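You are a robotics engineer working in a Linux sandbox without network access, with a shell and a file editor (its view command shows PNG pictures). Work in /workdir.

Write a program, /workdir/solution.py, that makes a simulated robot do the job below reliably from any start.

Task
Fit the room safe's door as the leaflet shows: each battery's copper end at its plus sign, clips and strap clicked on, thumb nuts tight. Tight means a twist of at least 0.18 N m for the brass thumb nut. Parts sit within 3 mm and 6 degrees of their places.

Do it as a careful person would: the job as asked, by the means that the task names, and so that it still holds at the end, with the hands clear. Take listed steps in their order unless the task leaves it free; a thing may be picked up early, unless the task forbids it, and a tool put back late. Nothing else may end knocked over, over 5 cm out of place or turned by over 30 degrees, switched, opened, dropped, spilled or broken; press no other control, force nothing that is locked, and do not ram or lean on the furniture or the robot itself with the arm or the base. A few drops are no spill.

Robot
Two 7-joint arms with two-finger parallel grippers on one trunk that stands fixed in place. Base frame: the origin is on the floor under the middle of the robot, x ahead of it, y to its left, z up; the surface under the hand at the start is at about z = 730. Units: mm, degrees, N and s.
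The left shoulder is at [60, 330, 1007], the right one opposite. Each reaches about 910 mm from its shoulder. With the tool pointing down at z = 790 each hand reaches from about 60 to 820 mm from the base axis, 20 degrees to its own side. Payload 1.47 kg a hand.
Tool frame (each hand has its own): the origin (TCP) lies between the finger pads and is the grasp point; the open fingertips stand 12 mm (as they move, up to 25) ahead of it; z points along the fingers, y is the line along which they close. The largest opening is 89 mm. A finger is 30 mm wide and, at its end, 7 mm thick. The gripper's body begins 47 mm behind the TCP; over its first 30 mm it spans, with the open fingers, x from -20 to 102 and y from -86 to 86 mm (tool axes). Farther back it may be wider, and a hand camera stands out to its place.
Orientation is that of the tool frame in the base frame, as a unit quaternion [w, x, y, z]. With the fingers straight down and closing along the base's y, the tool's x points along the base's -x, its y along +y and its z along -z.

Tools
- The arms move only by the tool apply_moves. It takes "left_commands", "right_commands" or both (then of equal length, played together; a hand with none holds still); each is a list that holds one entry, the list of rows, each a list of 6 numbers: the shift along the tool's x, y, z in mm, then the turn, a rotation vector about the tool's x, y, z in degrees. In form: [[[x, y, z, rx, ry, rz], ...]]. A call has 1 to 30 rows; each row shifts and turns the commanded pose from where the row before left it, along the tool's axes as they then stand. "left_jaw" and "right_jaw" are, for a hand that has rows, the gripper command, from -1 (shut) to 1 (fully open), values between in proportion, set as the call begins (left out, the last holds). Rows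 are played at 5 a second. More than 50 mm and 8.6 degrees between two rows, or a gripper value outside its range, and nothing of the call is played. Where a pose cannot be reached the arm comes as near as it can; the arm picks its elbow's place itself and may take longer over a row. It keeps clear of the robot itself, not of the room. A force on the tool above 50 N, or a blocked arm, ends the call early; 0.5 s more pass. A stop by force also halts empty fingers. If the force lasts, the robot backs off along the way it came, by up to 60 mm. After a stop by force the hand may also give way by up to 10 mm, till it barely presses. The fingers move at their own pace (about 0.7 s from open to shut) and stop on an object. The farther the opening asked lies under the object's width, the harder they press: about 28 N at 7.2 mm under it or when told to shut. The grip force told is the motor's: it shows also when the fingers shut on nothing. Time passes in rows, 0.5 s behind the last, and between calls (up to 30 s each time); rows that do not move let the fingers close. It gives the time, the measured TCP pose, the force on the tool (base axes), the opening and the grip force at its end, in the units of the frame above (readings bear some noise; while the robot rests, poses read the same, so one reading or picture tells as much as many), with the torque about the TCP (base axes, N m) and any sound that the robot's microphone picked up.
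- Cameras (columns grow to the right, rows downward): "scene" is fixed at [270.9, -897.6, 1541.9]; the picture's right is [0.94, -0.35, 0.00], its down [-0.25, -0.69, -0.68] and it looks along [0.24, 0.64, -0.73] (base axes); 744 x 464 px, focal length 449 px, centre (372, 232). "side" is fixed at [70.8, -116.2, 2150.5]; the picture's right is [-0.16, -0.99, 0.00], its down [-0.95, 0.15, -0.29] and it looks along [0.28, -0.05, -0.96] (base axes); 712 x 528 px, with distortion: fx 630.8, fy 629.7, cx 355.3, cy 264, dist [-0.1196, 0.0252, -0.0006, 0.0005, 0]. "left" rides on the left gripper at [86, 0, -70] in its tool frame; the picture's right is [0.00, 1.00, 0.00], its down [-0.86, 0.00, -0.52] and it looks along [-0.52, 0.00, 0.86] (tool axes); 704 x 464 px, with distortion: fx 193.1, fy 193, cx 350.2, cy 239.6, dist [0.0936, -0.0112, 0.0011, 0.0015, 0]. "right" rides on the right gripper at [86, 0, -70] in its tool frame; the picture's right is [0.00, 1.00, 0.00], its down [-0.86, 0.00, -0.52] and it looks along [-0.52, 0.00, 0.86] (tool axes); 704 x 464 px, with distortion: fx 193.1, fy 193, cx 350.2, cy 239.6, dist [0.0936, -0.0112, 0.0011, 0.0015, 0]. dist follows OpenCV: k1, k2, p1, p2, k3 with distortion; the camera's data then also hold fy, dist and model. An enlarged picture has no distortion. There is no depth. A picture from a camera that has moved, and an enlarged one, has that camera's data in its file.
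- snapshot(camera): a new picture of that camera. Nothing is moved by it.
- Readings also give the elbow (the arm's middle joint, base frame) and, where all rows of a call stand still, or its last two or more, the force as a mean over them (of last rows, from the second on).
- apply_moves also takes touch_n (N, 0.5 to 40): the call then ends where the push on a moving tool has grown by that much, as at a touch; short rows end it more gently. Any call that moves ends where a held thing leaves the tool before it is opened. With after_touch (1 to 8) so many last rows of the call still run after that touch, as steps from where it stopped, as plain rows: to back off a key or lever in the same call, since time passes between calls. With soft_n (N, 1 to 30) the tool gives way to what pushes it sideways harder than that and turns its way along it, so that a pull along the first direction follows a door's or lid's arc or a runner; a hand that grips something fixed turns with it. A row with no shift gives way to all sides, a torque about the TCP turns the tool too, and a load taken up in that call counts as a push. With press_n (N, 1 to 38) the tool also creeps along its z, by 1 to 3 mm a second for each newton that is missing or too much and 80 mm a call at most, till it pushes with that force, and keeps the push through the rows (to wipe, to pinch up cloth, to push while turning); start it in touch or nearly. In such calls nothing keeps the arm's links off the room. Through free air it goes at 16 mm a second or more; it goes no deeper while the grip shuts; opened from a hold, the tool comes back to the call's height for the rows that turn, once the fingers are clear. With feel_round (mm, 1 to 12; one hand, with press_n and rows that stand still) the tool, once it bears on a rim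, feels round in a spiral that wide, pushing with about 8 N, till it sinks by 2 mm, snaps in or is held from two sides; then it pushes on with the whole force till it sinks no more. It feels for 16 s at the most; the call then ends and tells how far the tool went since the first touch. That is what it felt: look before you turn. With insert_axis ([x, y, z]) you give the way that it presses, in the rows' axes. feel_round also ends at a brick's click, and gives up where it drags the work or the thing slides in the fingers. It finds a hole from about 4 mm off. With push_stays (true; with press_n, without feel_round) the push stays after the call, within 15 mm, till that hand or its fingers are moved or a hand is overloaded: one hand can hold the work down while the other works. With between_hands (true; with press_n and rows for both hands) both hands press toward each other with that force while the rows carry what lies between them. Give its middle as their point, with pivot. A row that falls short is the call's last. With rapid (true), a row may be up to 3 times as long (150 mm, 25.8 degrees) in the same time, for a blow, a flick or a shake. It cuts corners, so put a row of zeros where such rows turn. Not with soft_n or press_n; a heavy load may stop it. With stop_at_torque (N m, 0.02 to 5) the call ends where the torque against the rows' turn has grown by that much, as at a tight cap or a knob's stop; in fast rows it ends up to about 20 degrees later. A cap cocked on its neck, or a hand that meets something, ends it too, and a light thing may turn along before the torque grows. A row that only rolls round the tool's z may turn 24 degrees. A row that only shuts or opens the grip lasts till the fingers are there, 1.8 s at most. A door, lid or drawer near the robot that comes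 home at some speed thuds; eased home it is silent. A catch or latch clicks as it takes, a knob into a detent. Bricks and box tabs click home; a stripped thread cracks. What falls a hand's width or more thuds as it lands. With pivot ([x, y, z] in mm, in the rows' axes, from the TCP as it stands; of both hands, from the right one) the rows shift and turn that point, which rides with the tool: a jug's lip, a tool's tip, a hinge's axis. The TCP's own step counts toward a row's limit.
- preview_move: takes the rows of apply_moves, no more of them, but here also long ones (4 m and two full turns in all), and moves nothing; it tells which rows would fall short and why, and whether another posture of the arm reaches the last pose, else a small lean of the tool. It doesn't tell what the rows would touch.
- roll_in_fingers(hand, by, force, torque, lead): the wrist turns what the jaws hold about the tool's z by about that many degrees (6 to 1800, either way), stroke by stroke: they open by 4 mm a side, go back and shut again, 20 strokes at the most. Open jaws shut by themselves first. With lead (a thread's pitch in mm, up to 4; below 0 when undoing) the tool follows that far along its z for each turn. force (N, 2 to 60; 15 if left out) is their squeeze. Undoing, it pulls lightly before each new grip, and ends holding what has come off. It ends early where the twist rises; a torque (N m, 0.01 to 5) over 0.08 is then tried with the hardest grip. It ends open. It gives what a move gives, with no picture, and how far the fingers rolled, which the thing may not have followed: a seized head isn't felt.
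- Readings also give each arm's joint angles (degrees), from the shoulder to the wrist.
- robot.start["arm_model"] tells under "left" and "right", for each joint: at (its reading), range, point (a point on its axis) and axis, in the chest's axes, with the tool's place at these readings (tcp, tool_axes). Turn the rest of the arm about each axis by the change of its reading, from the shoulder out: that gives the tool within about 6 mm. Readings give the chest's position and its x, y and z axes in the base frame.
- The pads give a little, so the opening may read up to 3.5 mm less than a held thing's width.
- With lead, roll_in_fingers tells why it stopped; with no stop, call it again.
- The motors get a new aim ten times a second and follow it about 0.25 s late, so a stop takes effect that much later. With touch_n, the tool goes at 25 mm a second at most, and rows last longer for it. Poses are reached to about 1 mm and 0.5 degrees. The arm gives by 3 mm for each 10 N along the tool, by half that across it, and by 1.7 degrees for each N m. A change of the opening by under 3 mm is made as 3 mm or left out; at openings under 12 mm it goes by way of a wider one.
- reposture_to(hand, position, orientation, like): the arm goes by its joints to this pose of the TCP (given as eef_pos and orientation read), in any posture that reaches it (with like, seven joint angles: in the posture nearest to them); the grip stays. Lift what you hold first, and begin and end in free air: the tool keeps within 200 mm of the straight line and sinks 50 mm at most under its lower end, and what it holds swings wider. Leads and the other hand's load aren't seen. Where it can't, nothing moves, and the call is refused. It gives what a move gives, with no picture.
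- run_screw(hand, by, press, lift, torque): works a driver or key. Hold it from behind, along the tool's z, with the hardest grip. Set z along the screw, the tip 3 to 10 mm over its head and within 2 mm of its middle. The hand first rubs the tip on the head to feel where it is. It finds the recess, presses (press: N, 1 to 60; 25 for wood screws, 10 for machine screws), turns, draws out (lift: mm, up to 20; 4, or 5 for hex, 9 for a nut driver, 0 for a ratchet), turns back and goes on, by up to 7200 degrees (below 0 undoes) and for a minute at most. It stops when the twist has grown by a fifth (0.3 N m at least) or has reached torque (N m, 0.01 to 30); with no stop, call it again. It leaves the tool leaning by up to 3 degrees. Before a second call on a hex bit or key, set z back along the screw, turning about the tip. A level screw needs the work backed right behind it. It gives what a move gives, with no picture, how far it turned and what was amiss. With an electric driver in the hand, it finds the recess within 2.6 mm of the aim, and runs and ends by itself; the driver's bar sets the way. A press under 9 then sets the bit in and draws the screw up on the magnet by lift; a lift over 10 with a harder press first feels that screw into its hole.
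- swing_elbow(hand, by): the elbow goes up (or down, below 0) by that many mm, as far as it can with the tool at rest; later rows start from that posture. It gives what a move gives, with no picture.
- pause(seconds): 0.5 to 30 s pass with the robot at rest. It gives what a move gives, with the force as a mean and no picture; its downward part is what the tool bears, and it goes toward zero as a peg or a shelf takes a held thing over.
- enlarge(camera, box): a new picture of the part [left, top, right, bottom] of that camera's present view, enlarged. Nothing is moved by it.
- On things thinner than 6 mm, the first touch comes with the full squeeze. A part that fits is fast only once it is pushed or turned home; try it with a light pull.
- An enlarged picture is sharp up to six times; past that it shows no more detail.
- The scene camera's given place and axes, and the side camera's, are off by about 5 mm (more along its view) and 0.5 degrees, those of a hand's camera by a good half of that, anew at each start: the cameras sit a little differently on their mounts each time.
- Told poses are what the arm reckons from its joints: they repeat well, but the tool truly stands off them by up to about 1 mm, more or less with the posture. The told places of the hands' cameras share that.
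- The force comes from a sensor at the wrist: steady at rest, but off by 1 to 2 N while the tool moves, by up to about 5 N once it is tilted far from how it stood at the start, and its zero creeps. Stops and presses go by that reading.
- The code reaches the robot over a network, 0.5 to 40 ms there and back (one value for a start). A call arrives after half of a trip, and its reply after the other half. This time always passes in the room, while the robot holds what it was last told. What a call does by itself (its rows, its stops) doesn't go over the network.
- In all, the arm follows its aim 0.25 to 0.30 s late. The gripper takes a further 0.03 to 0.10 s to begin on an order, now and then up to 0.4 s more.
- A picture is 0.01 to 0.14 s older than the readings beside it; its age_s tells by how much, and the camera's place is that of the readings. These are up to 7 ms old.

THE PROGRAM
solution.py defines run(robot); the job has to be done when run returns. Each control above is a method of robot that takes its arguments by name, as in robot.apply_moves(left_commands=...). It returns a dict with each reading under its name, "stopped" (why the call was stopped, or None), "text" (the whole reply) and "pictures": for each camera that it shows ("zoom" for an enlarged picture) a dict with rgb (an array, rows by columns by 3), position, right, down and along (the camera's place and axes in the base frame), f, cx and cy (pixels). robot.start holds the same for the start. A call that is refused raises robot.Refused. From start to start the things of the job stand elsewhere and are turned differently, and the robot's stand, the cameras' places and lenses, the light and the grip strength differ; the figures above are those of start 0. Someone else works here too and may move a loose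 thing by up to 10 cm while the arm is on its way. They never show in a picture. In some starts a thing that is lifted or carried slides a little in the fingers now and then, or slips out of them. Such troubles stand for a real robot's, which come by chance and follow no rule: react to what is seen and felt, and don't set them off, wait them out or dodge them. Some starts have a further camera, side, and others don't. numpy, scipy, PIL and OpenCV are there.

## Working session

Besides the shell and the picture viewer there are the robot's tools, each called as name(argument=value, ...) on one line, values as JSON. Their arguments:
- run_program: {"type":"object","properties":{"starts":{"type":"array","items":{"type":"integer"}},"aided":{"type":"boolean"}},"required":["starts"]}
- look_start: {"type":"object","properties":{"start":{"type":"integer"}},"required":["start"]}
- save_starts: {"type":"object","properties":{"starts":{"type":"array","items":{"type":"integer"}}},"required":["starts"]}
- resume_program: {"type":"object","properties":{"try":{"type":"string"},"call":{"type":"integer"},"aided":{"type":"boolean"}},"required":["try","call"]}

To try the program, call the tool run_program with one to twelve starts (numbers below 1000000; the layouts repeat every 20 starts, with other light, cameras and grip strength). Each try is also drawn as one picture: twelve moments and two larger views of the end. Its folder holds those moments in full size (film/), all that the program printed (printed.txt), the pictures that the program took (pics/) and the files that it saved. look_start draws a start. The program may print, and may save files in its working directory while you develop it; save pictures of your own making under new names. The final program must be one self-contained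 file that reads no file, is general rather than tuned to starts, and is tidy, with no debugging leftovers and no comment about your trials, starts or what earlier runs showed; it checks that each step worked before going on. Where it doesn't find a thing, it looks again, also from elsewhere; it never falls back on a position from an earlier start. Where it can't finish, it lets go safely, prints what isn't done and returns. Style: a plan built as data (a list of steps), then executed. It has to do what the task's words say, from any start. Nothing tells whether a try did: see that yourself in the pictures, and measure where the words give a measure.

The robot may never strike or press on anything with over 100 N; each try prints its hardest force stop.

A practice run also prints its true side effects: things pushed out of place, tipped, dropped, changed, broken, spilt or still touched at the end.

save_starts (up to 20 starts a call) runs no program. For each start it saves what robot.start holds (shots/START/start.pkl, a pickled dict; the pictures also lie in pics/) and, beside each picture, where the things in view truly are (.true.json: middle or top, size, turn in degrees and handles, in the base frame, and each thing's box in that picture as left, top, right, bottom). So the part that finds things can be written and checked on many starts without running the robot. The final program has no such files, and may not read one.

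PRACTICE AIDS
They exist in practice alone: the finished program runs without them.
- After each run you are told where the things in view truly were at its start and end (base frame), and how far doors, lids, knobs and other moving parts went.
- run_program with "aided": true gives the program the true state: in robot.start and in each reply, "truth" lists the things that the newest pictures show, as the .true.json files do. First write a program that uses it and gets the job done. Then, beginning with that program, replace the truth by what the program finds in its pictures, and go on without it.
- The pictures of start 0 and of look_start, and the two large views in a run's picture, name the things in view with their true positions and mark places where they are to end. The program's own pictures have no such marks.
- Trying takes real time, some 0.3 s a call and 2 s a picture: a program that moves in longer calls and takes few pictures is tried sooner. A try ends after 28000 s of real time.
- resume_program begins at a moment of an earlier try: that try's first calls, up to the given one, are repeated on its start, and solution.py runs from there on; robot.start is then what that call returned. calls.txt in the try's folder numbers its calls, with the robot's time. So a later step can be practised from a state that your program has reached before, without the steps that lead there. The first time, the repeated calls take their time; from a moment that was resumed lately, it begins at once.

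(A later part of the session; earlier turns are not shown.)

```bash
cd /workdir && cat src/d_vision.py src/e_arm.py
```

```text
# ---------------------------------------------------------------- seeing

SCATTER = qmc.Halton(6, scramble=False).random(700) * 2 - 1


def sample(image, pixels):
    """Bilinear samples of an image at an array of (column, row) places."""
    grid = np.asarray(pixels, np.float32).reshape(len(pixels), -1, 2)
    values = cv2.remap(image, grid, None, cv2.INTER_LINEAR, borderMode=cv2.BORDER_CONSTANT)
    return values.reshape(np.shape(pixels)[:-1] + image.shape[2:])


def edge_tensor(rgb, blur):
    """Per pixel: the squared relative colour slope along x, across and along y."""
    smooth = cv2.GaussianBlur(rgb.astype(np.float32), (0, 0), blur)
    level = cv2.GaussianBlur(smooth, (0, 0), 3 * blur + 2) + 25
    dx, dy = (cv2.Scharr(smooth, -1, *d, scale=1 / 32) / level for d in ((1, 0), (0, 1)))
    return np.dstack([(dx * dx).mean(2), (dx * dy).mean(2), (dy * dy).mean(2)])


def slope_across(tensor, nx, ny):
    """The slope of edges whose normal is about (nx, ny); other edges count nothing."""
    across = tensor[..., 0] * nx * nx + 2 * tensor[..., 1] * nx * ny + tensor[..., 2] * ny * ny
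    return np.sqrt(np.maximum(3 * across - 2 * (tensor[..., 0] + tensor[..., 2]), 0))


class Picture:
    """A picture without distortion, and the camera that took it."""

    def __init__(self, data, mount=np.eye(4), screens=()):
        self.rgb = data["rgb"]
        self.focal = data["f"]
        self.centre = np.array([data["cx"], data["cy"]]) - 0.5
        self.told = pose(data["position"])
        self.told[:3, :3] = Rotation.from_matrix(
            np.c_[data["right"], data["down"], data["along"]]).as_matrix()
        self.camera = self.told @ mount
        self.tool = self.told @ inverse(CAMERA_IN_TOOL)
        self.screens = [(shape, self.tool) for shape in screens]
        self.tensor = edge_tensor(self.rgb, 0.9)
        slope = np.sqrt(self.tensor[::4, ::4, 0] + self.tensor[::4, ::4, 2])
        self.grain = float(np.percentile(slope, 45))

    def project(self, points):
        local = carry(inverse(self.camera), points)
        return local[..., :2] / np.maximum(local[..., 2:], 1.0) * self.focal + self.centre

    def pixel_at(self, points):
        """The size of a pixel at these points, in mm."""
        return float(np.mean((points - self.camera[:3, 3]) @ self.camera[:3, 2])) / self.focal

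    def on_table(self, pixel):
        ray = self.camera[:3, :3] @ np.r_[(pixel - self.centre) / self.focal, 1]
        return self.camera[:3, 3] + ray * (self.camera[2, 3] - TABLE) / max(-ray[2], 0.1)

    def inside(self, pixels, border=3):
        limit = np.array(self.rgb.shape[1::-1]) - border
        return ((pixels > border) & (pixels < limit)).all(-1)

    def screened(self, points, others=()):
        """Which points are out of the picture, or behind the hand or other things."""
        hidden = ~self.inside(self.project(points))
        for shape, frame in [*self.screens, *others]:
            back = inverse(frame)
            hidden[~hidden] = shape.hides(carry(back, points[~hidden]),
                                          carry(back, self.camera[:3, 3]), 0.7)
        return hidden

    def shows(self, thing, others=()):
        """The share of a thing that is in view."""
        return 1 - self.screened(carry(thing.frame, thing.kind.rough.edges[::2, :3]), others).mean()

    def contour(self, shape, frame, others=()):
        """A shape's visible edge samples in the base frame: point, tangent, weight."""
        eye = carry(inverse(frame), self.camera[:3, 3])
        points, tangent, weight = shape.contour(eye)
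        world = carry(frame, points)
        keep = ~self.screened(world, others)
        keep[keep] = ~shape.hides(points[keep] + unit(eye - points[keep]) * 1.5, eye, -0.1)
        return world[keep], tangent[keep] @ frame[:3, :3].T, weight[keep]

    def edges_near(self, points, tangent, reach):
        """Edges within reach mm to either side of contour samples.

        Gives each sample's sideways direction in space, the edges' offsets along it in mm and
        their strengths from 0 to 1.
        """
        sideways = unit(np.cross(tangent, points - self.camera[:3, 3]))
        pixels = self.project(points)
        along = unit(self.project(points + tangent * 0.1) - pixels)
        normal = along[:, ::-1] * [1, -1]
        scale = ((self.project(points + sideways * 0.1) - pixels) * normal).sum(1) * 10
        half = int(np.clip(reach * np.median(np.abs(scale)), 4, 60))
        steps = np.arange(-half, half + 1.0)
        places = pixels[:, None] + steps[:, None] * normal[:, None]
        tensor = sum(sample(self.tensor, places + k * along[:, None]) for k in (-1.5, 0, 1.5)) / 3
        slope = slope_across(tensor, normal[:, :1], normal[:, 1:])
        left, middle, right = slope[:, :-2], slope[:, 1:-1], slope[:, 2:]
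        peak = (middle > left) & (middle >= right)
        exact = steps[1:-1] + 0.5 * (right - left) / np.maximum(2 * middle - left - right, 1e-9)
        excess = np.maximum(middle - self.grain, 0) * peak
        strength = excess ** 2 / (excess ** 2 + (0.012 + self.grain) ** 2)
        best = np.argsort(-strength, axis=1)[:, :6]
        return (sideways, np.take_along_axis(exact, best, 1) / scale[:, None],
                np.take_along_axis(strength, best, 1))


def likeliest(offsets, strength, spread):
    """For each sample, the edge most likely to be its own: offset and trust."""
    trust = strength * np.exp(-0.5 * np.minimum((offsets / spread) ** 2, 50))
    best = trust.argmax(1)[:, None]
    return np.take_along_axis(offsets, best, 1)[:, 0], np.take_along_axis(trust, best, 1)[:, 0]


def twist_rows(points, sideways, frame):
    """How a small shift (mm) and turn (degrees) in a frame's axes move points sideways."""
    moment = np.cross(points - frame[:3, 3], sideways) * math.pi / 180
    return np.hstack([sideways @ frame[:3, :3], moment @ frame[:3, :3]])


@dataclass(eq=False)
class Thing:
    """A thing of some kind at a pose, and how well the pictures showed it there (0 to 1)."""
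    kind: Kind
    frame: np.ndarray
    score: float = 0.0

    @property
    def solid(self):
        return self.kind.rough, self.frame

    @property
    def middle(self):
        return carry(self.frame, self.kind.middle)

    @property
    def tilt(self):
        return float(slant(self.frame[:3, 2]))

    @property
    def perched(self):
        """Whether it lies on something rather than flat on the table."""
        return lowest(*self.solid) > TABLE + 2.5

    def surround(self, gap):
        """Points on the table, so far outside its footprint."""
        hull = carry(self.frame, self.kind.rough.hull)
        outward = np.array([bearing(angle) for angle in range(0, 360, 15)])
        points = hull[(hull @ outward.T).argmax(0)] + outward * gap
        points = np.vstack([points, (points + np.roll(points, 1, 0))[::3] / 2])
        return np.c_[points[:, :2], np.full(len(points), TABLE)]


class Evidence:
    """The edges that pictures show near a shape's contour, linear in a twist about a pivot."""

    def __init__(self, shape, frame, pivot, pictures, others, reach):
        rows, offsets, strengths, weights, pixels = [], [], [], [], []
        for picture in pictures:
            points, tangent, weight = picture.contour(shape, frame, others)
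            if len(points) < 8:
                continue
            pixel = picture.pixel_at(points)
            sideways, offset, strength = picture.edges_near(points, tangent, reach + 3 * pixel)
            rows.append(twist_rows(points, sideways, pivot))
            offsets.append(offset), strengths.append(strength), weights.append(weight)
            pixels.append(np.full(len(points), pixel))
        self.found = bool(rows)
        if rows:
            self.rows, self.offsets, self.strengths, self.pixel, weight = map(
                np.concatenate, (rows, offsets, strengths, pixels, weights))
            self.weight = weight / weight.sum()

    def scores(self, twists, spread, most=250):
        """For each twist, the share of the contour that then lies on edges."""
        some = slice(None, None, 1 + len(self.rows) // most)
        moved = (twists @ self.rows[some].T).astype(np.float32)
        width = np.maximum(self.pixel[some], spread).astype(np.float32)
        best = np.zeros_like(moved)
        for offset, strength in zip(self.offsets[some].T, self.strengths[some].T):
            np.maximum(best, strength * np.exp(-0.5 * ((offset - moved) / width) ** 2), out=best)
        return best @ self.weight[some] / self.weight[some].sum()

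    def settle(self, twist, spreads, leeway, gone):
        """The best twist near this one. The prior draws the twist toward -gone."""
        prior = 1 / np.maximum(leeway / 2, 1e-3) ** 2
        for spread in spreads:
            width = np.maximum(self.pixel, spread)[:, None]
            miss, trust = likeliest(self.offsets - (self.rows @ twist)[:, None], self.strengths, width)
            weight = trust * self.weight / (0.03 + 0.1 * width[:, 0]) ** 2
            normal = self.rows.T @ (self.rows * weight[:, None]) + np.diag(prior)
            twist = twist + np.linalg.solve(normal, self.rows.T @ (weight * miss) - prior * (gone + twist))
        return twist


def fit(shape, frame, pictures, leeway, others=(), pivot=None):
    """Move a pose till the shape's contour lies on the pictures' edges; returns it and a score.

    The leeway tells how far it may be off along and about the axes of the pivot (its own frame
    if there is none). Others are solids that may hide the shape.
    """
    pivot = frame if pivot is None else pivot
    leeway, held = np.array(leeway, float), inverse(pivot) @ frame
    size = np.linalg.norm(carry(held, shape.edges[:, :3]), axis=1).max()
    reach = math.hypot(leeway[:3].max(), math.radians(leeway[3:].max()) * size)
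    evidence = Evidence(shape, frame, pivot, pictures, others, reach)
    if not evidence.found:
        return frame, 0.0
    tries, spread = np.vstack([np.zeros(6), SCATTER * leeway]), reach / 8
    leaders = tries[np.argsort(-evidence.scores(tries, spread))[:8]]
    settled = np.array([evidence.settle(twist, spread * np.array([1, 0.7, 0.5, 0.3, 0.2, 0]), leeway, 0)
                        for twist in leaders])
    merit = evidence.scores(settled, 0.15) - 0.01 * ((settled / np.maximum(leeway, 1e-3)) ** 2).sum(1)
    gone = settled[merit.argmax()]
    for spread in (max(0.4, reach / 12), 0.25, 0.15):
        there = pivot @ pose(gone[:3], gone[3:])
        evidence = Evidence(shape, there @ held, there, pictures, others, 2 * spread)
        if not evidence.found:
            return frame, 0.0
        twist = evidence.settle(np.zeros(6), [spread] * 4, leeway, gone)
        gone = gone + twist
    return pivot @ pose(gone[:3], gone[3:]) @ held, float(evidence.scores(twist[None], 0.25, 9999)[0])


# Ranges of redness, blueness and lightness against the table, as logarithms of ratios.
PAINTS = {
    "table": ((-0.04, 0.04), (-0.07, 0.03), (-0.5, 0.15)),
    "wood": ((0.1, 0.3), (-0.35, -0.1), (-0.6, 0.0)),
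    "slate": ((-0.16, -0.03), (0.12, 0.35), (-1.3, -0.3)),
    "steel": ((-0.1, 0.0), (0.05, 0.18), (-1.0, 0.7)),
    "white": ((-0.05, 0.02), (0.05, 0.16), (-0.1, 0.4)),
    "ivory": ((-0.03, 0.02), (0.02, 0.07), (0.05, 0.4)),
    "brass": ((0.0, 0.22), (-0.75, -0.25), (-0.8, 0.5)),
    "copper": ((0.2, 0.6), (-1.1, -0.25), (-1.4, 0.1)),
    "red": ((0.6, 1.2), (-0.25, 0.05), (-1.3, -0.3)),
    "blue": ((-0.8, -0.2), (0.35, 0.9), (-1.3, -0.2)),
    "teal": ((-1.4, -0.3), (0.03, 0.25), (-1.0, 0.0)),
    "green": ((-0.9, -0.15), (-0.3, 0.05), (-1.2, -0.1)),
    "black": ((-0.15, 0.05), (0.0, 0.3), (-2.5, -0.5)),
}


def tint(rgb):
    """Each pixel's redness, blueness and lightness against the table near it."""
    red, green, blue = cv2.split(np.log(cv2.GaussianBlur(rgb.astype(np.float32), (0, 0), 1) + 8))
    colour = np.dstack([red - green, blue - green, green])
    small = cv2.resize(colour, None, fx=1 / 8, fy=1 / 8, interpolation=cv2.INTER_AREA)
    # The table is the yellowest of the large surfaces.
    low, high = np.percentile(small[..., 1], (8, 22))
    table = np.median(small[(small[..., 1] >= low) & (small[..., 1] <= high)], axis=0)
    weight = np.exp(-(((small - table) / (0.05, 0.04, 0.45)) ** 2).sum(2))
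    ground = table + (cv2.GaussianBlur((small - table) * weight[..., None], (0, 0), 4)
                      / (cv2.GaussianBlur(weight, (0, 0), 4)[..., None] + 0.02))
    return colour - cv2.resize(ground, colour.shape[1::-1]).astype(np.float32)


def likeness(tints, paint):
    """How well tints go with a paint, from 0 to 1. The ground is the table or the wooden rack."""
    if paint == "ground":
        return np.maximum(likeness(tints, "table"), likeness(tints, "wood"))
    low, high = np.array(PAINTS[paint], np.float32).T
    beyond = np.maximum(np.maximum(low - tints, tints - high), 0) / (0.25 * (high - low) + 0.005)
    return np.exp(-0.5 * (beyond ** 2).sum(-1))


class Overhead:
    """A picture laid flat on level planes, to search it for things of known shape."""

    def __init__(self, picture, cell, others=(), point=None, radius=550):
        self.picture, self.cell, self.others = picture, cell, others
        point = picture.camera[:3, 3] if point is None else point
        size = np.array(picture.rgb.shape[1::-1])
        corners = np.array([picture.on_table(pixel) for pixel in rectangle(size / 2, size)])
        low = np.maximum(corners.min(0), point - radius)[:2]
        high = np.minimum(corners.max(0), point + radius)[:2]
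        self.grid = np.dstack(np.meshgrid(*(np.arange(a, b, cell) for a, b in zip(low, high))))
        blur = 0.4 * cell / picture.pixel_at(picture.on_table(size / 2))
        self.smooth = cv2.GaussianBlur(picture.rgb, (0, 0), max(blur, 0.5))
        self.tint = tint(picture.rgb)
        self.border = 110
        self.plane, self.layer = cache(self.plane), cache(self.layer)

    def plane(self, level):
        """At one height: the edges, the tints and what is out of view."""
        points = np.dstack([self.grid, np.full(self.grid.shape[:2], TABLE + level)])
        pixels, coarse = self.picture.project(points), points[::3, ::3]
        hidden = self.picture.screened(coarse.reshape(-1, 3), self.others).reshape(coarse.shape[:2])
        hidden = cv2.dilate(cv2.resize(hidden.astype(np.uint8), points.shape[1::-1]), None) > 0
        return edge_tensor(sample(self.smooth, pixels), 0.5), sample(self.tint, pixels), hidden

    def layer(self, level, feature):
        """How well a paint, or an edge whose normal has some heading, shows at one height."""
        tensor, tints, hidden = self.plane(level)
        if isinstance(feature, str):
            strength = likeness(tints, feature)
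        else:
            slope = slope_across(tensor, *bearing(feature)[:2]) ** 2
            strength = slope / (slope + 0.03 ** 2)
        strength = (cv2.blur(strength, (3, 3)) + cv2.dilate(strength, None)) / 2
        strength[hidden] = 0.2
        return np.pad((strength * 250).astype(np.uint16), self.border, constant_values=50)

    def mean(self, points, features):
        """The mean showing of features at points, with the points' origin in each cell."""
        rows, columns = self.grid.shape[:2]
        total = np.zeros((rows, columns), np.uint16)
        cells = np.round(points / self.cell / (1, 1, 2)).astype(int) + (self.border, self.border, 0)
        for (x, y, z), feature in zip(cells.tolist(), features):
            total += self.layer(z * 2 * self.cell, feature)[y:y + rows, x:x + columns]
        return total * np.float32(1 / 250 / len(points))

    def search(self, kind, rest, count, yaws=None):
        """The likeliest poses of a thing in some resting pose, given over the table's level."""
        points, tangent = kind.rough.top_view(rest, 70)
        normals = np.degrees(np.arctan2(tangent[:, 1], tangent[:, 0])) + 90
        paints = [(paint, carry(rest, spots)) for paint, spots in kind.rough.paints]
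        if lowest(kind.rough, rest) < 1 and kind.grips:
            paints.append(("ground", Thing(kind, rest).surround(12) - UP * TABLE))
        period = kind.period if abs(rest[2, 2]) > 0.99 else 360
        step = math.degrees(2 * self.cell / np.linalg.norm(points[:, :2], axis=1).max())
        best, best_yaw = np.zeros(self.grid.shape[:2], np.float32), np.zeros(self.grid.shape[:2])
        for yaw in np.arange(*(yaws or (0, period if period > 90 else step)), step):
            turned = flat(0, 0, 0, yaw)
            merit = self.mean(carry(turned, points), np.round((normals + yaw) / 22.5) % 8 * 22.5) ** 2
            for paint, spots in paints:
                merit *= 0.2 + 0.8 * self.mean(carry(turned, spots), [paint] * len(spots))
            best_yaw[merit > best] = yaw
            np.maximum(best, merit, out=best)
        found = []
        for _ in range(count):
            _, merit, _, (x, y) = cv2.minMaxLoc(best)
            found.append(Thing(kind, flat(*self.grid[y, x], TABLE, best_yaw[y, x]) @ rest, merit))
            cv2.circle(best, (x, y), 4, 0, -1)
        return found

    def colours(self, thing):
        """How well a thing's paints show, and the ground round it if it lies on that."""
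        shape, frame = thing.solid
        eye, merit = carry(inverse(frame), self.picture.camera[:3, 3]), 1.0
        paints = [(paint, carry(frame, spots)) for paint, spots in shape.paints]
        if not thing.perched:
            paints.append(("ground", thing.surround(12)))
        for paint, spots in paints:
            local = carry(inverse(frame), spots)
            shown = ~self.picture.screened(spots, self.others)
            shown &= ~shape.hides(local + unit(eye - local) * 6, eye, 0)
            if shown.any():
                merit *= min(1.0, 0.2 + likeness(sample(self.tint, self.picture.project(spots[shown])), paint).mean())
            else:
                merit *= 0.5
        return merit

    def judge(self, thing, shift, turning):
        """Fit a thing to the picture, within so many mm and degrees, and score it."""
        picture, shape = self.picture, thing.kind.rough
        turning *= thing.kind.period > 90 or abs(thing.frame[2, 2]) < 0.99
        thing.frame, score = fit(shape, thing.frame, [picture], (shift, shift, 1, 0.3, 0.3, turning),
                                 self.others, pose(thing.middle))
        thing.score = score * self.colours(thing) * min(1.0, 0.3 + picture.shows(thing, self.others))
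        return thing

    def recognise(self, kind, rest=np.eye(4), count=6, yaws=None):
        """Search for a kind of thing; gives what may be one, each fitted and scored."""
        return [self.judge(thing, 2 * self.cell, 10 / self.cell)
                for thing in self.search(kind, rest, count, yaws) if thing.score > 0.1]


# ---------------------------------------------------------------- arms

class Trouble(Exception):
    """A step went otherwise than planned."""


class DoorMoved(Trouble):
    """The door has to be found anew."""


class Lost(Trouble):
    """A search of the whole table was in vain."""


def lens_pose(eye, yaw, pitch):
    """The tool pose whose camera, at eye, has its clear view pitched so far from straight down."""
    tool = hand_pose((0, 0, 0), yaw, lean_toward(yaw, pitch + 12))
    return shifted(tool, np.array(eye) - carry(tool, CAMERA_IN_TOOL[:3, 3]))


class Arm:
    """One arm with its gripper and its camera."""

    CLEAR_VIEW = (174, 50, 526, 282)

    def __init__(self, robot, name):
        self.robot, self.name = robot, name
        self.reading = robot.start
        chest = pose(robot.start["chest position"])
        chest[:3, :3] = np.array(robot.start["chest axes"]).T
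        self.chain = Chain(robot.start["arm_model"][name], chest)
        self.lens = robot.start["pictures"][name]
        self.mount, self.calibrated = np.eye(4), False
        self.aim = self.measured()
        outward = np.sign(self.chain.shoulder[1])
        self.berth = hand_pose(self.chain.shoulder + (300, 150 * outward, 80), 25 * outward)
        self.load = None  # What it holds, posed in the tool's frame.
        self.grip = 0.0
        self.heard = ""

    @property
    def parked(self):
        return np.linalg.norm(self.aim[:3, 3] - self.berth[:3, 3]) < 10

    @property
    def holding(self):
        return self.read("width") > max(self.grip - 4.5, 0.8)

    def read(self, key):
        return self.reading[f"{self.name}_{key}"]

    def measured(self):
        w, x, y, z = self.read("orientation")
        tool = pose(self.read("eef_pos"))
        tool[:3, :3] = Rotation.from_quat([x, y, z, w]).as_matrix()
        return tool

    def reaches(self, *tools):
        return all(abs(self.chain.wrist_turn(tool)) < 150 and self.chain.solve(tool) is not None
                   for tool in tools)

    def call(self, control, **arguments):
        """Use a control that moves the arm; returns why it stopped early, or None."""
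        try:
            self.reading = getattr(self.robot, control)(**arguments)
        except self.robot.Refused as refusal:
            self.aim = self.measured()
            raise Trouble(f"{control} was refused ({refusal})") from refusal
        self.heard += "".join(line for line in self.reading["text"].splitlines() if "heard" in line)
        if self.reading["stopped"] or control != "apply_moves" or "press_n" in arguments:
            self.aim = self.measured()
        return self.reading["stopped"]

    def between(self, start, goal, step=48.0):
        """Poses along a straight way, turning the way that the wrist's range allows."""
        (yaw, lean), (last_yaw, last_lean) = yaw_and_lean(start), yaw_and_lean(goal)
        lean, last_lean = turn(-UP * yaw) @ lean, turn(-UP * last_yaw) @ last_lean
        twist = (wrap(self.chain.azimuth(goal) - self.chain.azimuth(start))
                 + self.chain.wrist_turn(goal) - self.chain.wrist_turn(start))
        twist = wrap(twist) if abs(wrap(twist)) < 15 else twist
        count = math.ceil(max(np.linalg.norm(goal[:3, 3] - start[:3, 3]) / step,
                              (abs(twist) + np.linalg.norm(last_lean - lean)) / 8.4, 1))
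        return [flat(*(start[:3, 3] * (1 - t) + goal[:3, 3] * t), yaw + twist * t)
                @ hand_pose((0, 0, 0), 0, lean * (1 - t) + last_lean * t)
                for t in np.arange(1, count + 1) / count]

    def play(self, poses, width=None, **options):
        """Go through poses, a row each; returns why the arm stopped short, or None."""
        changes = [inverse(here) @ there for here, there in zip([self.aim, *poses], poses)]
        rows = [[*change[:3, 3].tolist(), *turn_of(change).tolist()] for change in changes]
        if width is not None:
            options[f"{self.name}_jaw"] = float(np.clip(width / 44.5 - 1, -1, 1))
        self.aim = poses[-1]
        for first in range(0, len(rows), 30):
            if self.call("apply_moves", **{f"{self.name}_commands": [rows[first:first + 30]]}, **options):
                return self.reading["stopped"]
        return None

    def move(self, *goals, step=48.0, **options):
        """Go through poses in straight lines; returns why the arm stopped short, or None."""
        return self.play([tool for start, goal in zip([self.aim, *goals], goals)
                          for tool in self.between(start, goal, step)], **options)

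    def go(self, *goals, **options):
        """Move through free air, make sure of having got there, and learn from what is missing."""
        stopped = self.move(*goals, **options)
        miss = inverse(self.aim) @ self.measured()
        shift, angle = np.linalg.norm(miss[:3, 3]), np.linalg.norm(turn_of(miss))
        share = 1.0 if shift > 2 or angle > 1 else 0.4
        self.aim = self.aim @ pose(miss[:3, 3] * share, turn_of(miss) * share)
        if stopped or shift > 8 or angle > 4:
            raise Trouble(f"the {self.name} arm didn't get there ({stopped or 'out of reach'})")

    def roll(self, angle):
        """Turn about the tool's own z."""
        count = math.ceil(abs(angle) / 20) or 1
        self.play([self.aim @ flat(0, 0, 0, angle * (k + 1) / count) for k in range(count)])

    def set_width(self, width):
        self.play([self.aim], width=width)

    def feel_round(self, width, force):
        """Press the load straight down, feeling round in a spiral till it sinks."""
        self.play([self.aim] * 3, press_n=force, feel_round=width, insert_axis=(-self.aim[2, :3]).tolist())

    def reposture(self, goal):
        """Go to a pose in free air by the joints, with the elbow up."""
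        x, y, z, w = Rotation.from_matrix(goal[:3, :3]).as_quat().tolist()
        self.call("reposture_to", hand=self.name, position=goal[:3, 3].tolist(),
                  orientation=[w, x, y, z], like=self.chain.solve(goal).tolist())

    def lift_elbow(self):
        """Bring the elbow back up if it has drifted aside."""
        joints = self.chain.solve(self.aim)
        if joints is not None:
            elbow = self.chain.forward(joints)[1][3]
            if np.linalg.norm(elbow - self.read("elbow")) > 90 and elbow[2] > self.read("elbow")[2] + 10:
                before = self.read("elbow"), self.read("joint angles")  #dev
                self.call("swing_elbow", hand=self.name, by=float(elbow[2] - self.read("elbow")[2]))
                note("  elbow", before, elbow, self.read("elbow"), self.read("joint angles"))  #dev

    def look(self, box=CLEAR_VIEW):
        data = self.robot.enlarge(camera=self.name, box=[int(side) for side in box])
        return Picture(data["pictures"]["zoom"], self.mount, [fingers(round(self.read("width")))])

    def look_at(self, points, margin):
        """An enlarged picture of some points and of so many mm round them."""
        lens, local = self.lens, carry(inverse(self.measured() @ CAMERA_IN_TOOL @ self.mount), points)
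        matrix = np.array([[lens["f"], 0, lens["cx"]], [0, lens["fy"], lens["cy"]], [0, 0, 1]])
        local[:, 2] = np.maximum(local[:, 2], np.linalg.norm(local[:, :2], axis=1) / 1.7)
        pixels = cv2.projectPoints(local, np.zeros(3), np.zeros(3), matrix, np.array(lens["dist"]))[0][:, 0]
        pad, size = margin * lens["f"] / local[:, 2].mean(), np.array(lens["rgb"].shape[1::-1])
        low, high = pixels.min(0) - pad, pixels.max(0) + pad
        half = size * np.clip(((high - low) / size).max(), 1 / 5, 1) / 2
        middle = np.clip((low + high) / 2, half, size - half)
        return self.look([*(middle - half), *(middle + half)])

    def calibrate(self):
        """Learn how the camera sits on its mount, from where it sees its own fingers."""
        offsets = []
        for width, box in ((30, (280, 250, 420, 342)), (60, (255, 245, 445, 370))):
            self.set_width(width)
            picture = self.look(box)
            picture.screens = []
            frame, score = fit(finger_outline(self.read("width")), picture.tool, [picture],
                               (7, 7, 8, 0.3, 0.3, 0.3), pivot=picture.tool @ pose((0, 0, 15)))
            if score < 0.7:
                return
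            offset = inverse(frame) @ picture.tool
            offsets.append(np.r_[offset[:3, 3], turn_of(offset)])
        mean = np.mean(offsets, axis=0)
        self.mount = inverse(CAMERA_IN_TOOL) @ pose(mean[:3], mean[3:]) @ CAMERA_IN_TOOL
        self.calibrated = True
```

```bash
cd /workdir && cat src/f_bench.py src/g_holds.py
```

```text
# ---------------------------------------------------------------- the table

def footprint(thing):
    return cv2.convexHull(carry(thing.frame, thing.kind.rough.hull)[:, :2].astype(np.float32))


def overlap(first, second):
    """Whether the core of either thing lies in the other's footprint."""
    def enters(thing, outline):
        rim = carry(thing.frame, thing.kind.rough.hull)[::5, :2]
        core = 0.6 * rim + 0.4 * rim.mean(0)
        return np.mean([cv2.pointPolygonTest(outline, p, False) > 0 for p in core.tolist()]) > 0.2

    return enters(first, footprint(second)) or enters(second, footprint(first))


class Bench:
    """What is known of the things on the table."""

    def __init__(self, wanted):
        self.wanted = wanted
        self.door = self.leaflet = self.rack = None
        self.loose = []
        self.fitted = {}  # By the steps that fitted them.
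        self.ground = np.zeros((0, 1, 2), np.float32)

    def fixtures(self):
        return [thing for thing in (self.door, self.leaflet, self.rack) if thing]

    def solids(self, but=None):
        things = [*self.fixtures(), *self.loose, *self.fitted.values()]
        return [thing.solid for thing in things if thing is not but]

    def near(self, point, radius, but=None):
        """The solids that may matter within a radius of a point."""
        return [(shape, frame) for shape, frame in self.solids(but)
                if shape.contains(carry(inverse(frame), [point]), radius)]

    def lacking(self):
        return self.wanted - Counter(thing.kind for thing in [*self.loose, *self.fitted.values()])

    def move_door(self, frame):
        change = frame @ inverse(self.door.frame)
        for thing in [self.door, *self.fitted.values()]:
            thing.frame = change @ thing.frame

    def find_fixtures(self, pictures):
        """Find the door and the leaflet, which faces the robot."""
        doors, leaflets = [], []
        for picture in pictures:
            overhead = Overhead(picture, 4)
            doors += overhead.recognise(DOOR, count=2)
            leaflets += overhead.recognise(LEAFLET, count=3, yaws=(-40, 40))
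        door, leaflet = (max(found, key=lambda thing: thing.score, default=None) for found in (doors, leaflets))
        if door and door.score > 0.4:
            self.door = self.door or door
            self.move_door(door.frame)
        if leaflet and leaflet.score > 0.4:
            self.leaflet = leaflet

    def review(self, pictures):
        """Forget the loose parts that the pictures show to be gone from their places."""
        for thing in list(self.loose):
            others = self.near(thing.middle, 150, thing)
            scores = [Overhead(picture, 2, others).judge(Thing(thing.kind, thing.frame), 5, 6).score
                      for picture in pictures if picture.shows(thing, others) > 0.9]
            if scores and max(scores) < 0.3:
                note("  gone", thing.kind.name, thing.middle, scores)  #dev
                self.loose.remove(thing)

    def find_parts(self, pictures, fallen=False):
        """Add what the pictures show of the parts that are lacking, and of the rack."""
        lacking, found = self.lacking() + Counter({RACK: self.rack is None}), []
        screens = [thing.solid for thing in (self.door, self.leaflet) if thing]
        for picture in pictures:
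            overhead = Overhead(picture, 2, screens)
            for kind in lacking:
                for rest in kind.rests if fallen else kind.rests[:1]:
                    found += [(thing, picture) for thing in overhead.recognise(kind, rest)]
        for thing, picture in sorted(found, key=lambda pair: (pair[0].kind is not RACK, -pair[0].score)):
            if thing.score < 0.3 or lacking[thing.kind] < 1:
                continue
            under = [other for other in self.fixtures() + self.loose if overlap(thing, other)]
            if under == [self.rack] and thing.kind is BATTERY:
                sight = picture.camera[:3, 3] - thing.frame[:3, 3]
                thing.frame = shifted(thing.frame, sight * (TABLE + 6 - thing.frame[2, 3]) / sight[2])
            elif under:
                continue
            lacking[thing.kind] -= 1
            if thing.kind is RACK:
                self.rack = thing
            else:
                self.loose.append(thing)
            self.ground = cv2.convexHull(np.vstack([self.ground, footprint(thing)]))

    def identify(self, kind, pictures, point, radius):
        """The likeliest pose of a part that may lie any way up near a point, or None."""
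        others = self.near(point, radius + 150)
        overheads = [Overhead(picture, 1.5, others, point, radius) for picture in pictures]
        by_door = DOOR.shape.contains(carry(inverse(self.door.frame), [point]), radius)
        found = [thing for overhead, rest, level in product(overheads, kind.rests, (0, 5, 13, 21, 29)[:1 + 4 * by_door])
                 for thing in overhead.search(kind, raised(rest, level), 2)]
        found = sorted(found, key=lambda thing: -thing.score)[:16]
        for thing in found:
            leeway = np.array((5, 5, 6, 15, 15, 12) if thing.perched else (4, 4, 1, 1, 1, 10))
            for share in (1, 0.4):
                thing.frame, _ = fit(kind.rough, thing.frame, pictures, leeway * share, others, pose(thing.middle))
            thing.score = np.mean([overhead.judge(Thing(kind, thing.frame), 1.5, 1).score for overhead in overheads])
        best = max(found, key=lambda thing: thing.score)
        note("  identify", kind.name, [(round(t.score, 2), t.middle.round(), round(t.tilt)) for t in sorted(found, key=lambda t: -t.score)[:4]])  #dev
        return best if best.score > 0.3 else None

    def free_spots(self, radius, but=None):
        """Places on the table, among the things seen there, with that much room round them."""
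        outlines = [footprint(thing) for thing in self.fixtures() + self.loose if thing is not but]
        low, high = self.ground.min(0)[0], self.ground.max(0)[0]
        return [(x, y) for x in np.arange(low[0], high[0], 20.0) for y in np.arange(low[1], high[1], 20.0)
                if cv2.pointPolygonTest(self.ground, (x, y), True) > 0.6 * radius
                and all(cv2.pointPolygonTest(outline, (x, y), True) < -radius for outline in outlines)]


# ---------------------------------------------------------------- choosing holds and ways

CRUISE = 60.0  # The hand and its load travel this high over the table.
RELEASE = 4.5  # The fingers open by this much to let go.
MOST_LEAN = 58.0


@dataclass(eq=False)
class Hold:
    """A way to hold a part: the tool's pose in the part's frame, and the opening."""
    kind: Kind
    tool: np.ndarray
    width: float
    cost: float
    centred: bool

    @property
    def lean(self):
        """How far the tool leans while the part is upright."""
        return float(slant(-self.tool[:3, 2]))

    @cached_property
    def possible(self):
        """Whether the hand meets the part with nothing but the pads."""
        part = [(self.kind.rough, np.eye(4))]
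        return not (collides(fingers(self.width + 2, 14), self.tool, part, 0.2)
                    or collides(HAND_BODY, self.tool, part, 3))

    @cached_property
    def release(self):
        """The part's most upright pose over z = 0 that the hand allows, and what it is short of."""
        axis = unit(righting(-self.tool[:3, 2]))
        for tilt in np.arange(max(0.0, self.lean - MOST_LEAN), self.lean + 5, 5):
            frame = self.kind.resting(pose(rotation=axis * tilt))
            drop = max(0.0, 1.5 - lowest(fingers(self.width, 8), frame @ self.tool))
            if drop < 8 and lowest(HAND_BODY, raised(frame, drop) @ self.tool) > 8:
                return raised(frame, drop), tilt + 4 * drop
        return np.eye(4), math.inf


@cache
def holds(kind):
    """All holds of a kind, and their tool poses as one array."""
    found = []
    for rank, grip in enumerate(kind.grips):
        for line, sense, lean in product(grip.lines, (1, -1), range(-180, 180, 10)):
            straight = -UP if abs(line[2]) < 1e-6 else np.cross(line, (1, 0, 0))
            ahead = turn(line * lean) @ straight
            tool = pose(grip.at)
            tool[:3, :3] = np.c_[np.cross(line * sense, ahead), line * sense, ahead]
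            for (level, past), aside in product(enumerate(grip.past), (0, 8, -8)):
                offset = tool[:3, :3] @ (aside, 0, past - fingertip(grip.width))
                found.append(Hold(kind, shifted(tool, offset), grip.width,
                                  6 * rank + 3 * level + abs(aside) / 2, aside == 0))
    return found, np.array([hold.tool for hold in found])


def alike(kind, frame):
    """The poses in which a thing looks as it does in this one."""
    period = kind.period or 30
    return [frame @ flat(0, 0, 0, turns * period) for turns in range(round(360 / period))]


def backed(tool, distance):
    return shifted(tool, -tool[:3, 2] * distance)


def strain(arm, tools):
    """How awkward each of an array of tool poses is for an arm; infinite if out of the question."""
    lean, twist, slack = slant(-tools[..., :3, 2]), arm.chain.wrist_turn(tools), arm.chain.slack(tools)
    cost = lean / 2 + 30 * np.abs(tools[..., 2, 1]) + np.abs(twist) / 60 + np.maximum(40 - slack, 0) / 8
    return np.where((lean > MOST_LEAN) | (np.abs(twist) > 135) | (slack < 0), np.inf, cost)


@dataclass(eq=False)
class Move:
    """A plan to take a part, with the fingers opened by play beyond it, to a pose."""
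    arm: Arm
    part: Thing
    hold: Hold
    play: float
    goal: np.ndarray
    cost: float


class Planner:
    """Chooses how to hold parts and which ways to go, clear of what is on the table."""

    def __init__(self, bench, arms):
        self.bench, self.arms = bench, arms

    def has_room(self, arm, tool, width, play, gap, but=None):
        """Whether an arm can bring its fingers to a pose, opened by play beyond a width."""
        shape, solids = fingers(width, play), self.bench.solids(but)
        return (lowest(shape, tool) > TABLE + min(gap, 1.0) and lowest(HAND_BODY, tool) > TABLE + 7
                and self.clears_leaflet(tool, width + play, 8)
                and not collides(shape, tool, solids, gap) and not collides(HAND_BODY, tool, solids, 5)
                and arm.reaches(tool, self.cruising(backed(tool, 28))))

    def clears_leaflet(self, tool, width, gap, load=None):
        leaflet = [thing.solid for thing in [self.bench.leaflet] if thing]
        return not (collides(HAND_BODY, tool, leaflet, gap)
                    or collides(fingers(round(width)), tool, leaflet, gap - 4)
                    or load and collides(load.kind.rough, tool @ load.frame, leaflet, gap - 4))

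    def play_to_take(self, arm, part, frame, hold):
        """How far beyond the part's width the fingers can open to take it; 0 if they can't."""
        best = 0
        for play, gap in ((5, 0.7), (9, 1.0), (14, 2.5)):
            if not (self.has_room(arm, frame @ hold.tool, hold.width, play, gap, part) and hold.possible):
                break
            best = play
        return best

    def cheapest(self, part, frame, further, finish):
        """The cheapest Move of a part from a pose, or None.

        further(arm, tools) bounds from below what each hold adds to the cost after the pick, and
        finish(arm, hold) gives the goal and its further cost, or None.
        """
        all_holds, tools = holds(part.kind)
        options, best = [], None
        for arm in self.arms:
            costs = [hold.cost for hold in all_holds] + strain(arm, frame @ tools) + further(arm, tools)
            options += [(costs[i], arm, all_holds[i]) for i in np.flatnonzero(np.isfinite(costs))]
        for cost, arm, hold in sorted(options, key=lambda option: option[0]):
            if best and cost >= best.cost:
                break
            play = self.play_to_take(arm, part, frame, hold)
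            ending = play and finish(arm, hold)
            if ending:
                move = Move(arm, part, hold, play, ending[0], cost + ending[1] + (14 - play) / 2)
                best = move if not best or move.cost < best.cost else best
        return best

    def direct(self, part, frame, seat, most_lean):
        """The best Move that takes a part from a pose to its seat, or None."""
        seats = np.array(alike(part.kind, seat))

        def further(arm, tools):
            placing = strain(arm, seats[:, None] @ tools).min(0)
            return np.where(slant(-tools[:, :3, 2]) > most_lean + 0.1, np.inf, placing)

        def finish(arm, hold):
            costs = strain(arm, seats @ hold.tool)
            for i in np.argsort(costs)[:np.isfinite(costs).sum() * (hold.centred or most_lean > 0)]:
                if self.has_room(arm, seats[i] @ hold.tool, hold.width, RELEASE, 0.3, part):
                    return seats[i], costs[i] - costs.min()
            return None

        return self.cheapest(part, frame, further, finish)

    def ferry(self, part, seat, most_lean):
        """The best Move that sets a part down where, or how, it is better to take; or None."""
        def further(arm, tools):
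            lean = slant(-tools[:, :3, 2])
            return lean / 2 + 2 * np.maximum(lean - MOST_LEAN, 0)

        def finish(arm, hold):
            rest, shortfall = hold.release
            if shortfall > max(40, part.tilt - 55):
                return None
            for frame in islice(self.places(arm, part, rest, hold.tool, hold.width), 8):
                if shortfall > 0 or self.direct(part, frame, seat, most_lean):
                    return frame, 2 * (shortfall - max(hold.lean - MOST_LEAN, 0))
            return None

        return self.cheapest(part, part.frame, further, finish)

    def places(self, arm, part, rest, tool, width):
        """Free poses on the table for a held part, handy ones first. The tool is in its frame."""
        spots = self.bench.free_spots(min(part.kind.size + 15, 35), part)
        frames = np.array([flat(x, y, TABLE, yaw) @ rest for x, y in spots for yaw in range(0, 360, 45)])
        stretch = np.linalg.norm(frames[:, :2, 3] - self.arms[-1].chain.shoulder[:2], axis=1)
        costs = (strain(arm, frames @ tool) + np.maximum(stretch - 600, 0) / 8
                 + np.linalg.norm(frames[:, :3, 3] - part.middle, axis=1) / 40)
        solids, tried = self.bench.solids(part), Counter()
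        for i in np.argsort(costs)[:np.isfinite(costs).sum()]:
            patch = tuple(frames[i, :2, 3] // 60)
            if (tried[patch] < 2 and not collides(part.kind.rough, frames[i], solids, 15)
                    and self.clears_leaflet(frames[i] @ tool, width, 30)
                    and self.has_room(arm, frames[i] @ tool, width, 10, 5, part)):
                tried[patch] += 1
                yield frames[i]

    def views(self, point, distance):
        """Arms and tool poses whose cameras look at a point from so far, the handiest first."""
        options = []
        for arm, yaw, pitch in product(self.arms, range(0, 360, 30), (-12, -28, 24)):
            tool = lens_pose(point + turn(lean_toward(yaw, pitch)) @ UP * distance, yaw, pitch)
            options.append((float(strain(arm, tool)) + 4 * arm.parked, arm, tool))
        for cost, arm, tool in sorted(options, key=lambda option: option[0]):
            if math.isfinite(cost) and self.has_room(arm, tool, 60, 0, 10):
                yield arm, tool

    @staticmethod
    def cruising(tool, load=None):
        """A pose, raised if need be till the hand and its load clear everything low."""
        low = min(lowest(fingers(20), tool), lowest(HAND_BODY, tool),
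                  lowest(load.kind.rough, tool @ load.frame) if load else math.inf)
        return raised(tool, max(0.0, TABLE + CRUISE - low))

    def route(self, arm, goal):
        """Poses that lead to a goal: up, across (round the leaflet if need be) and down."""
        first, last = self.cruising(arm.aim, arm.load), self.cruising(goal, arm.load)
        away, width = np.array([-1.0, 0, 0]), arm.read("width")
        for gap, (out, back) in product((20, 6, 0), sorted(product((0, 70, 150, 260), repeat=2), key=sum)):
            way = [first, shifted(first, away * out), shifted(last, away * back), last]
            legs = [tool for a, b in zip(way, way[1:]) for tool in arm.between(a, b, 25)]
            legs = [tool for tool in legs if not (np.allclose(tool, first) or np.allclose(tool, last))]
            if all(self.clears_leaflet(tool, width, gap, arm.load) and arm.reaches(tool) for tool in legs):
                way = [arm.aim, *way, goal]
                return [b for a, b in zip(way, way[1:]) if not np.allclose(a, b, atol=1e-3)] or [goal]
        raise Trouble("there is no free way")

    def park(self, arm):
        if not arm.parked:
            self.go_by_way(arm, arm.berth)

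    def go_by_way(self, arm, goal, **options):
        """Follow a route. To and from the berth it leads high, over whatever stands next door."""
        if arm.parked or goal is arm.berth:
            low = goal if arm.parked else arm.aim
            high = raised(low, max(0.0, arm.berth[2, 3] - 120 - low[2, 3]))
            if arm.reaches(high):
                arm.go(*self.route(arm, high), **options)
        arm.go(*self.route(arm, goal), step=36 if arm.load else 48, **options)

    def travel(self, arm, goal, **options):
        """Bring an arm to a pose through free air, with the other one out of its way."""
        for other in self.arms:
            if other is not arm:
                self.park(other)
        self.go_by_way(arm, goal, **options)
```

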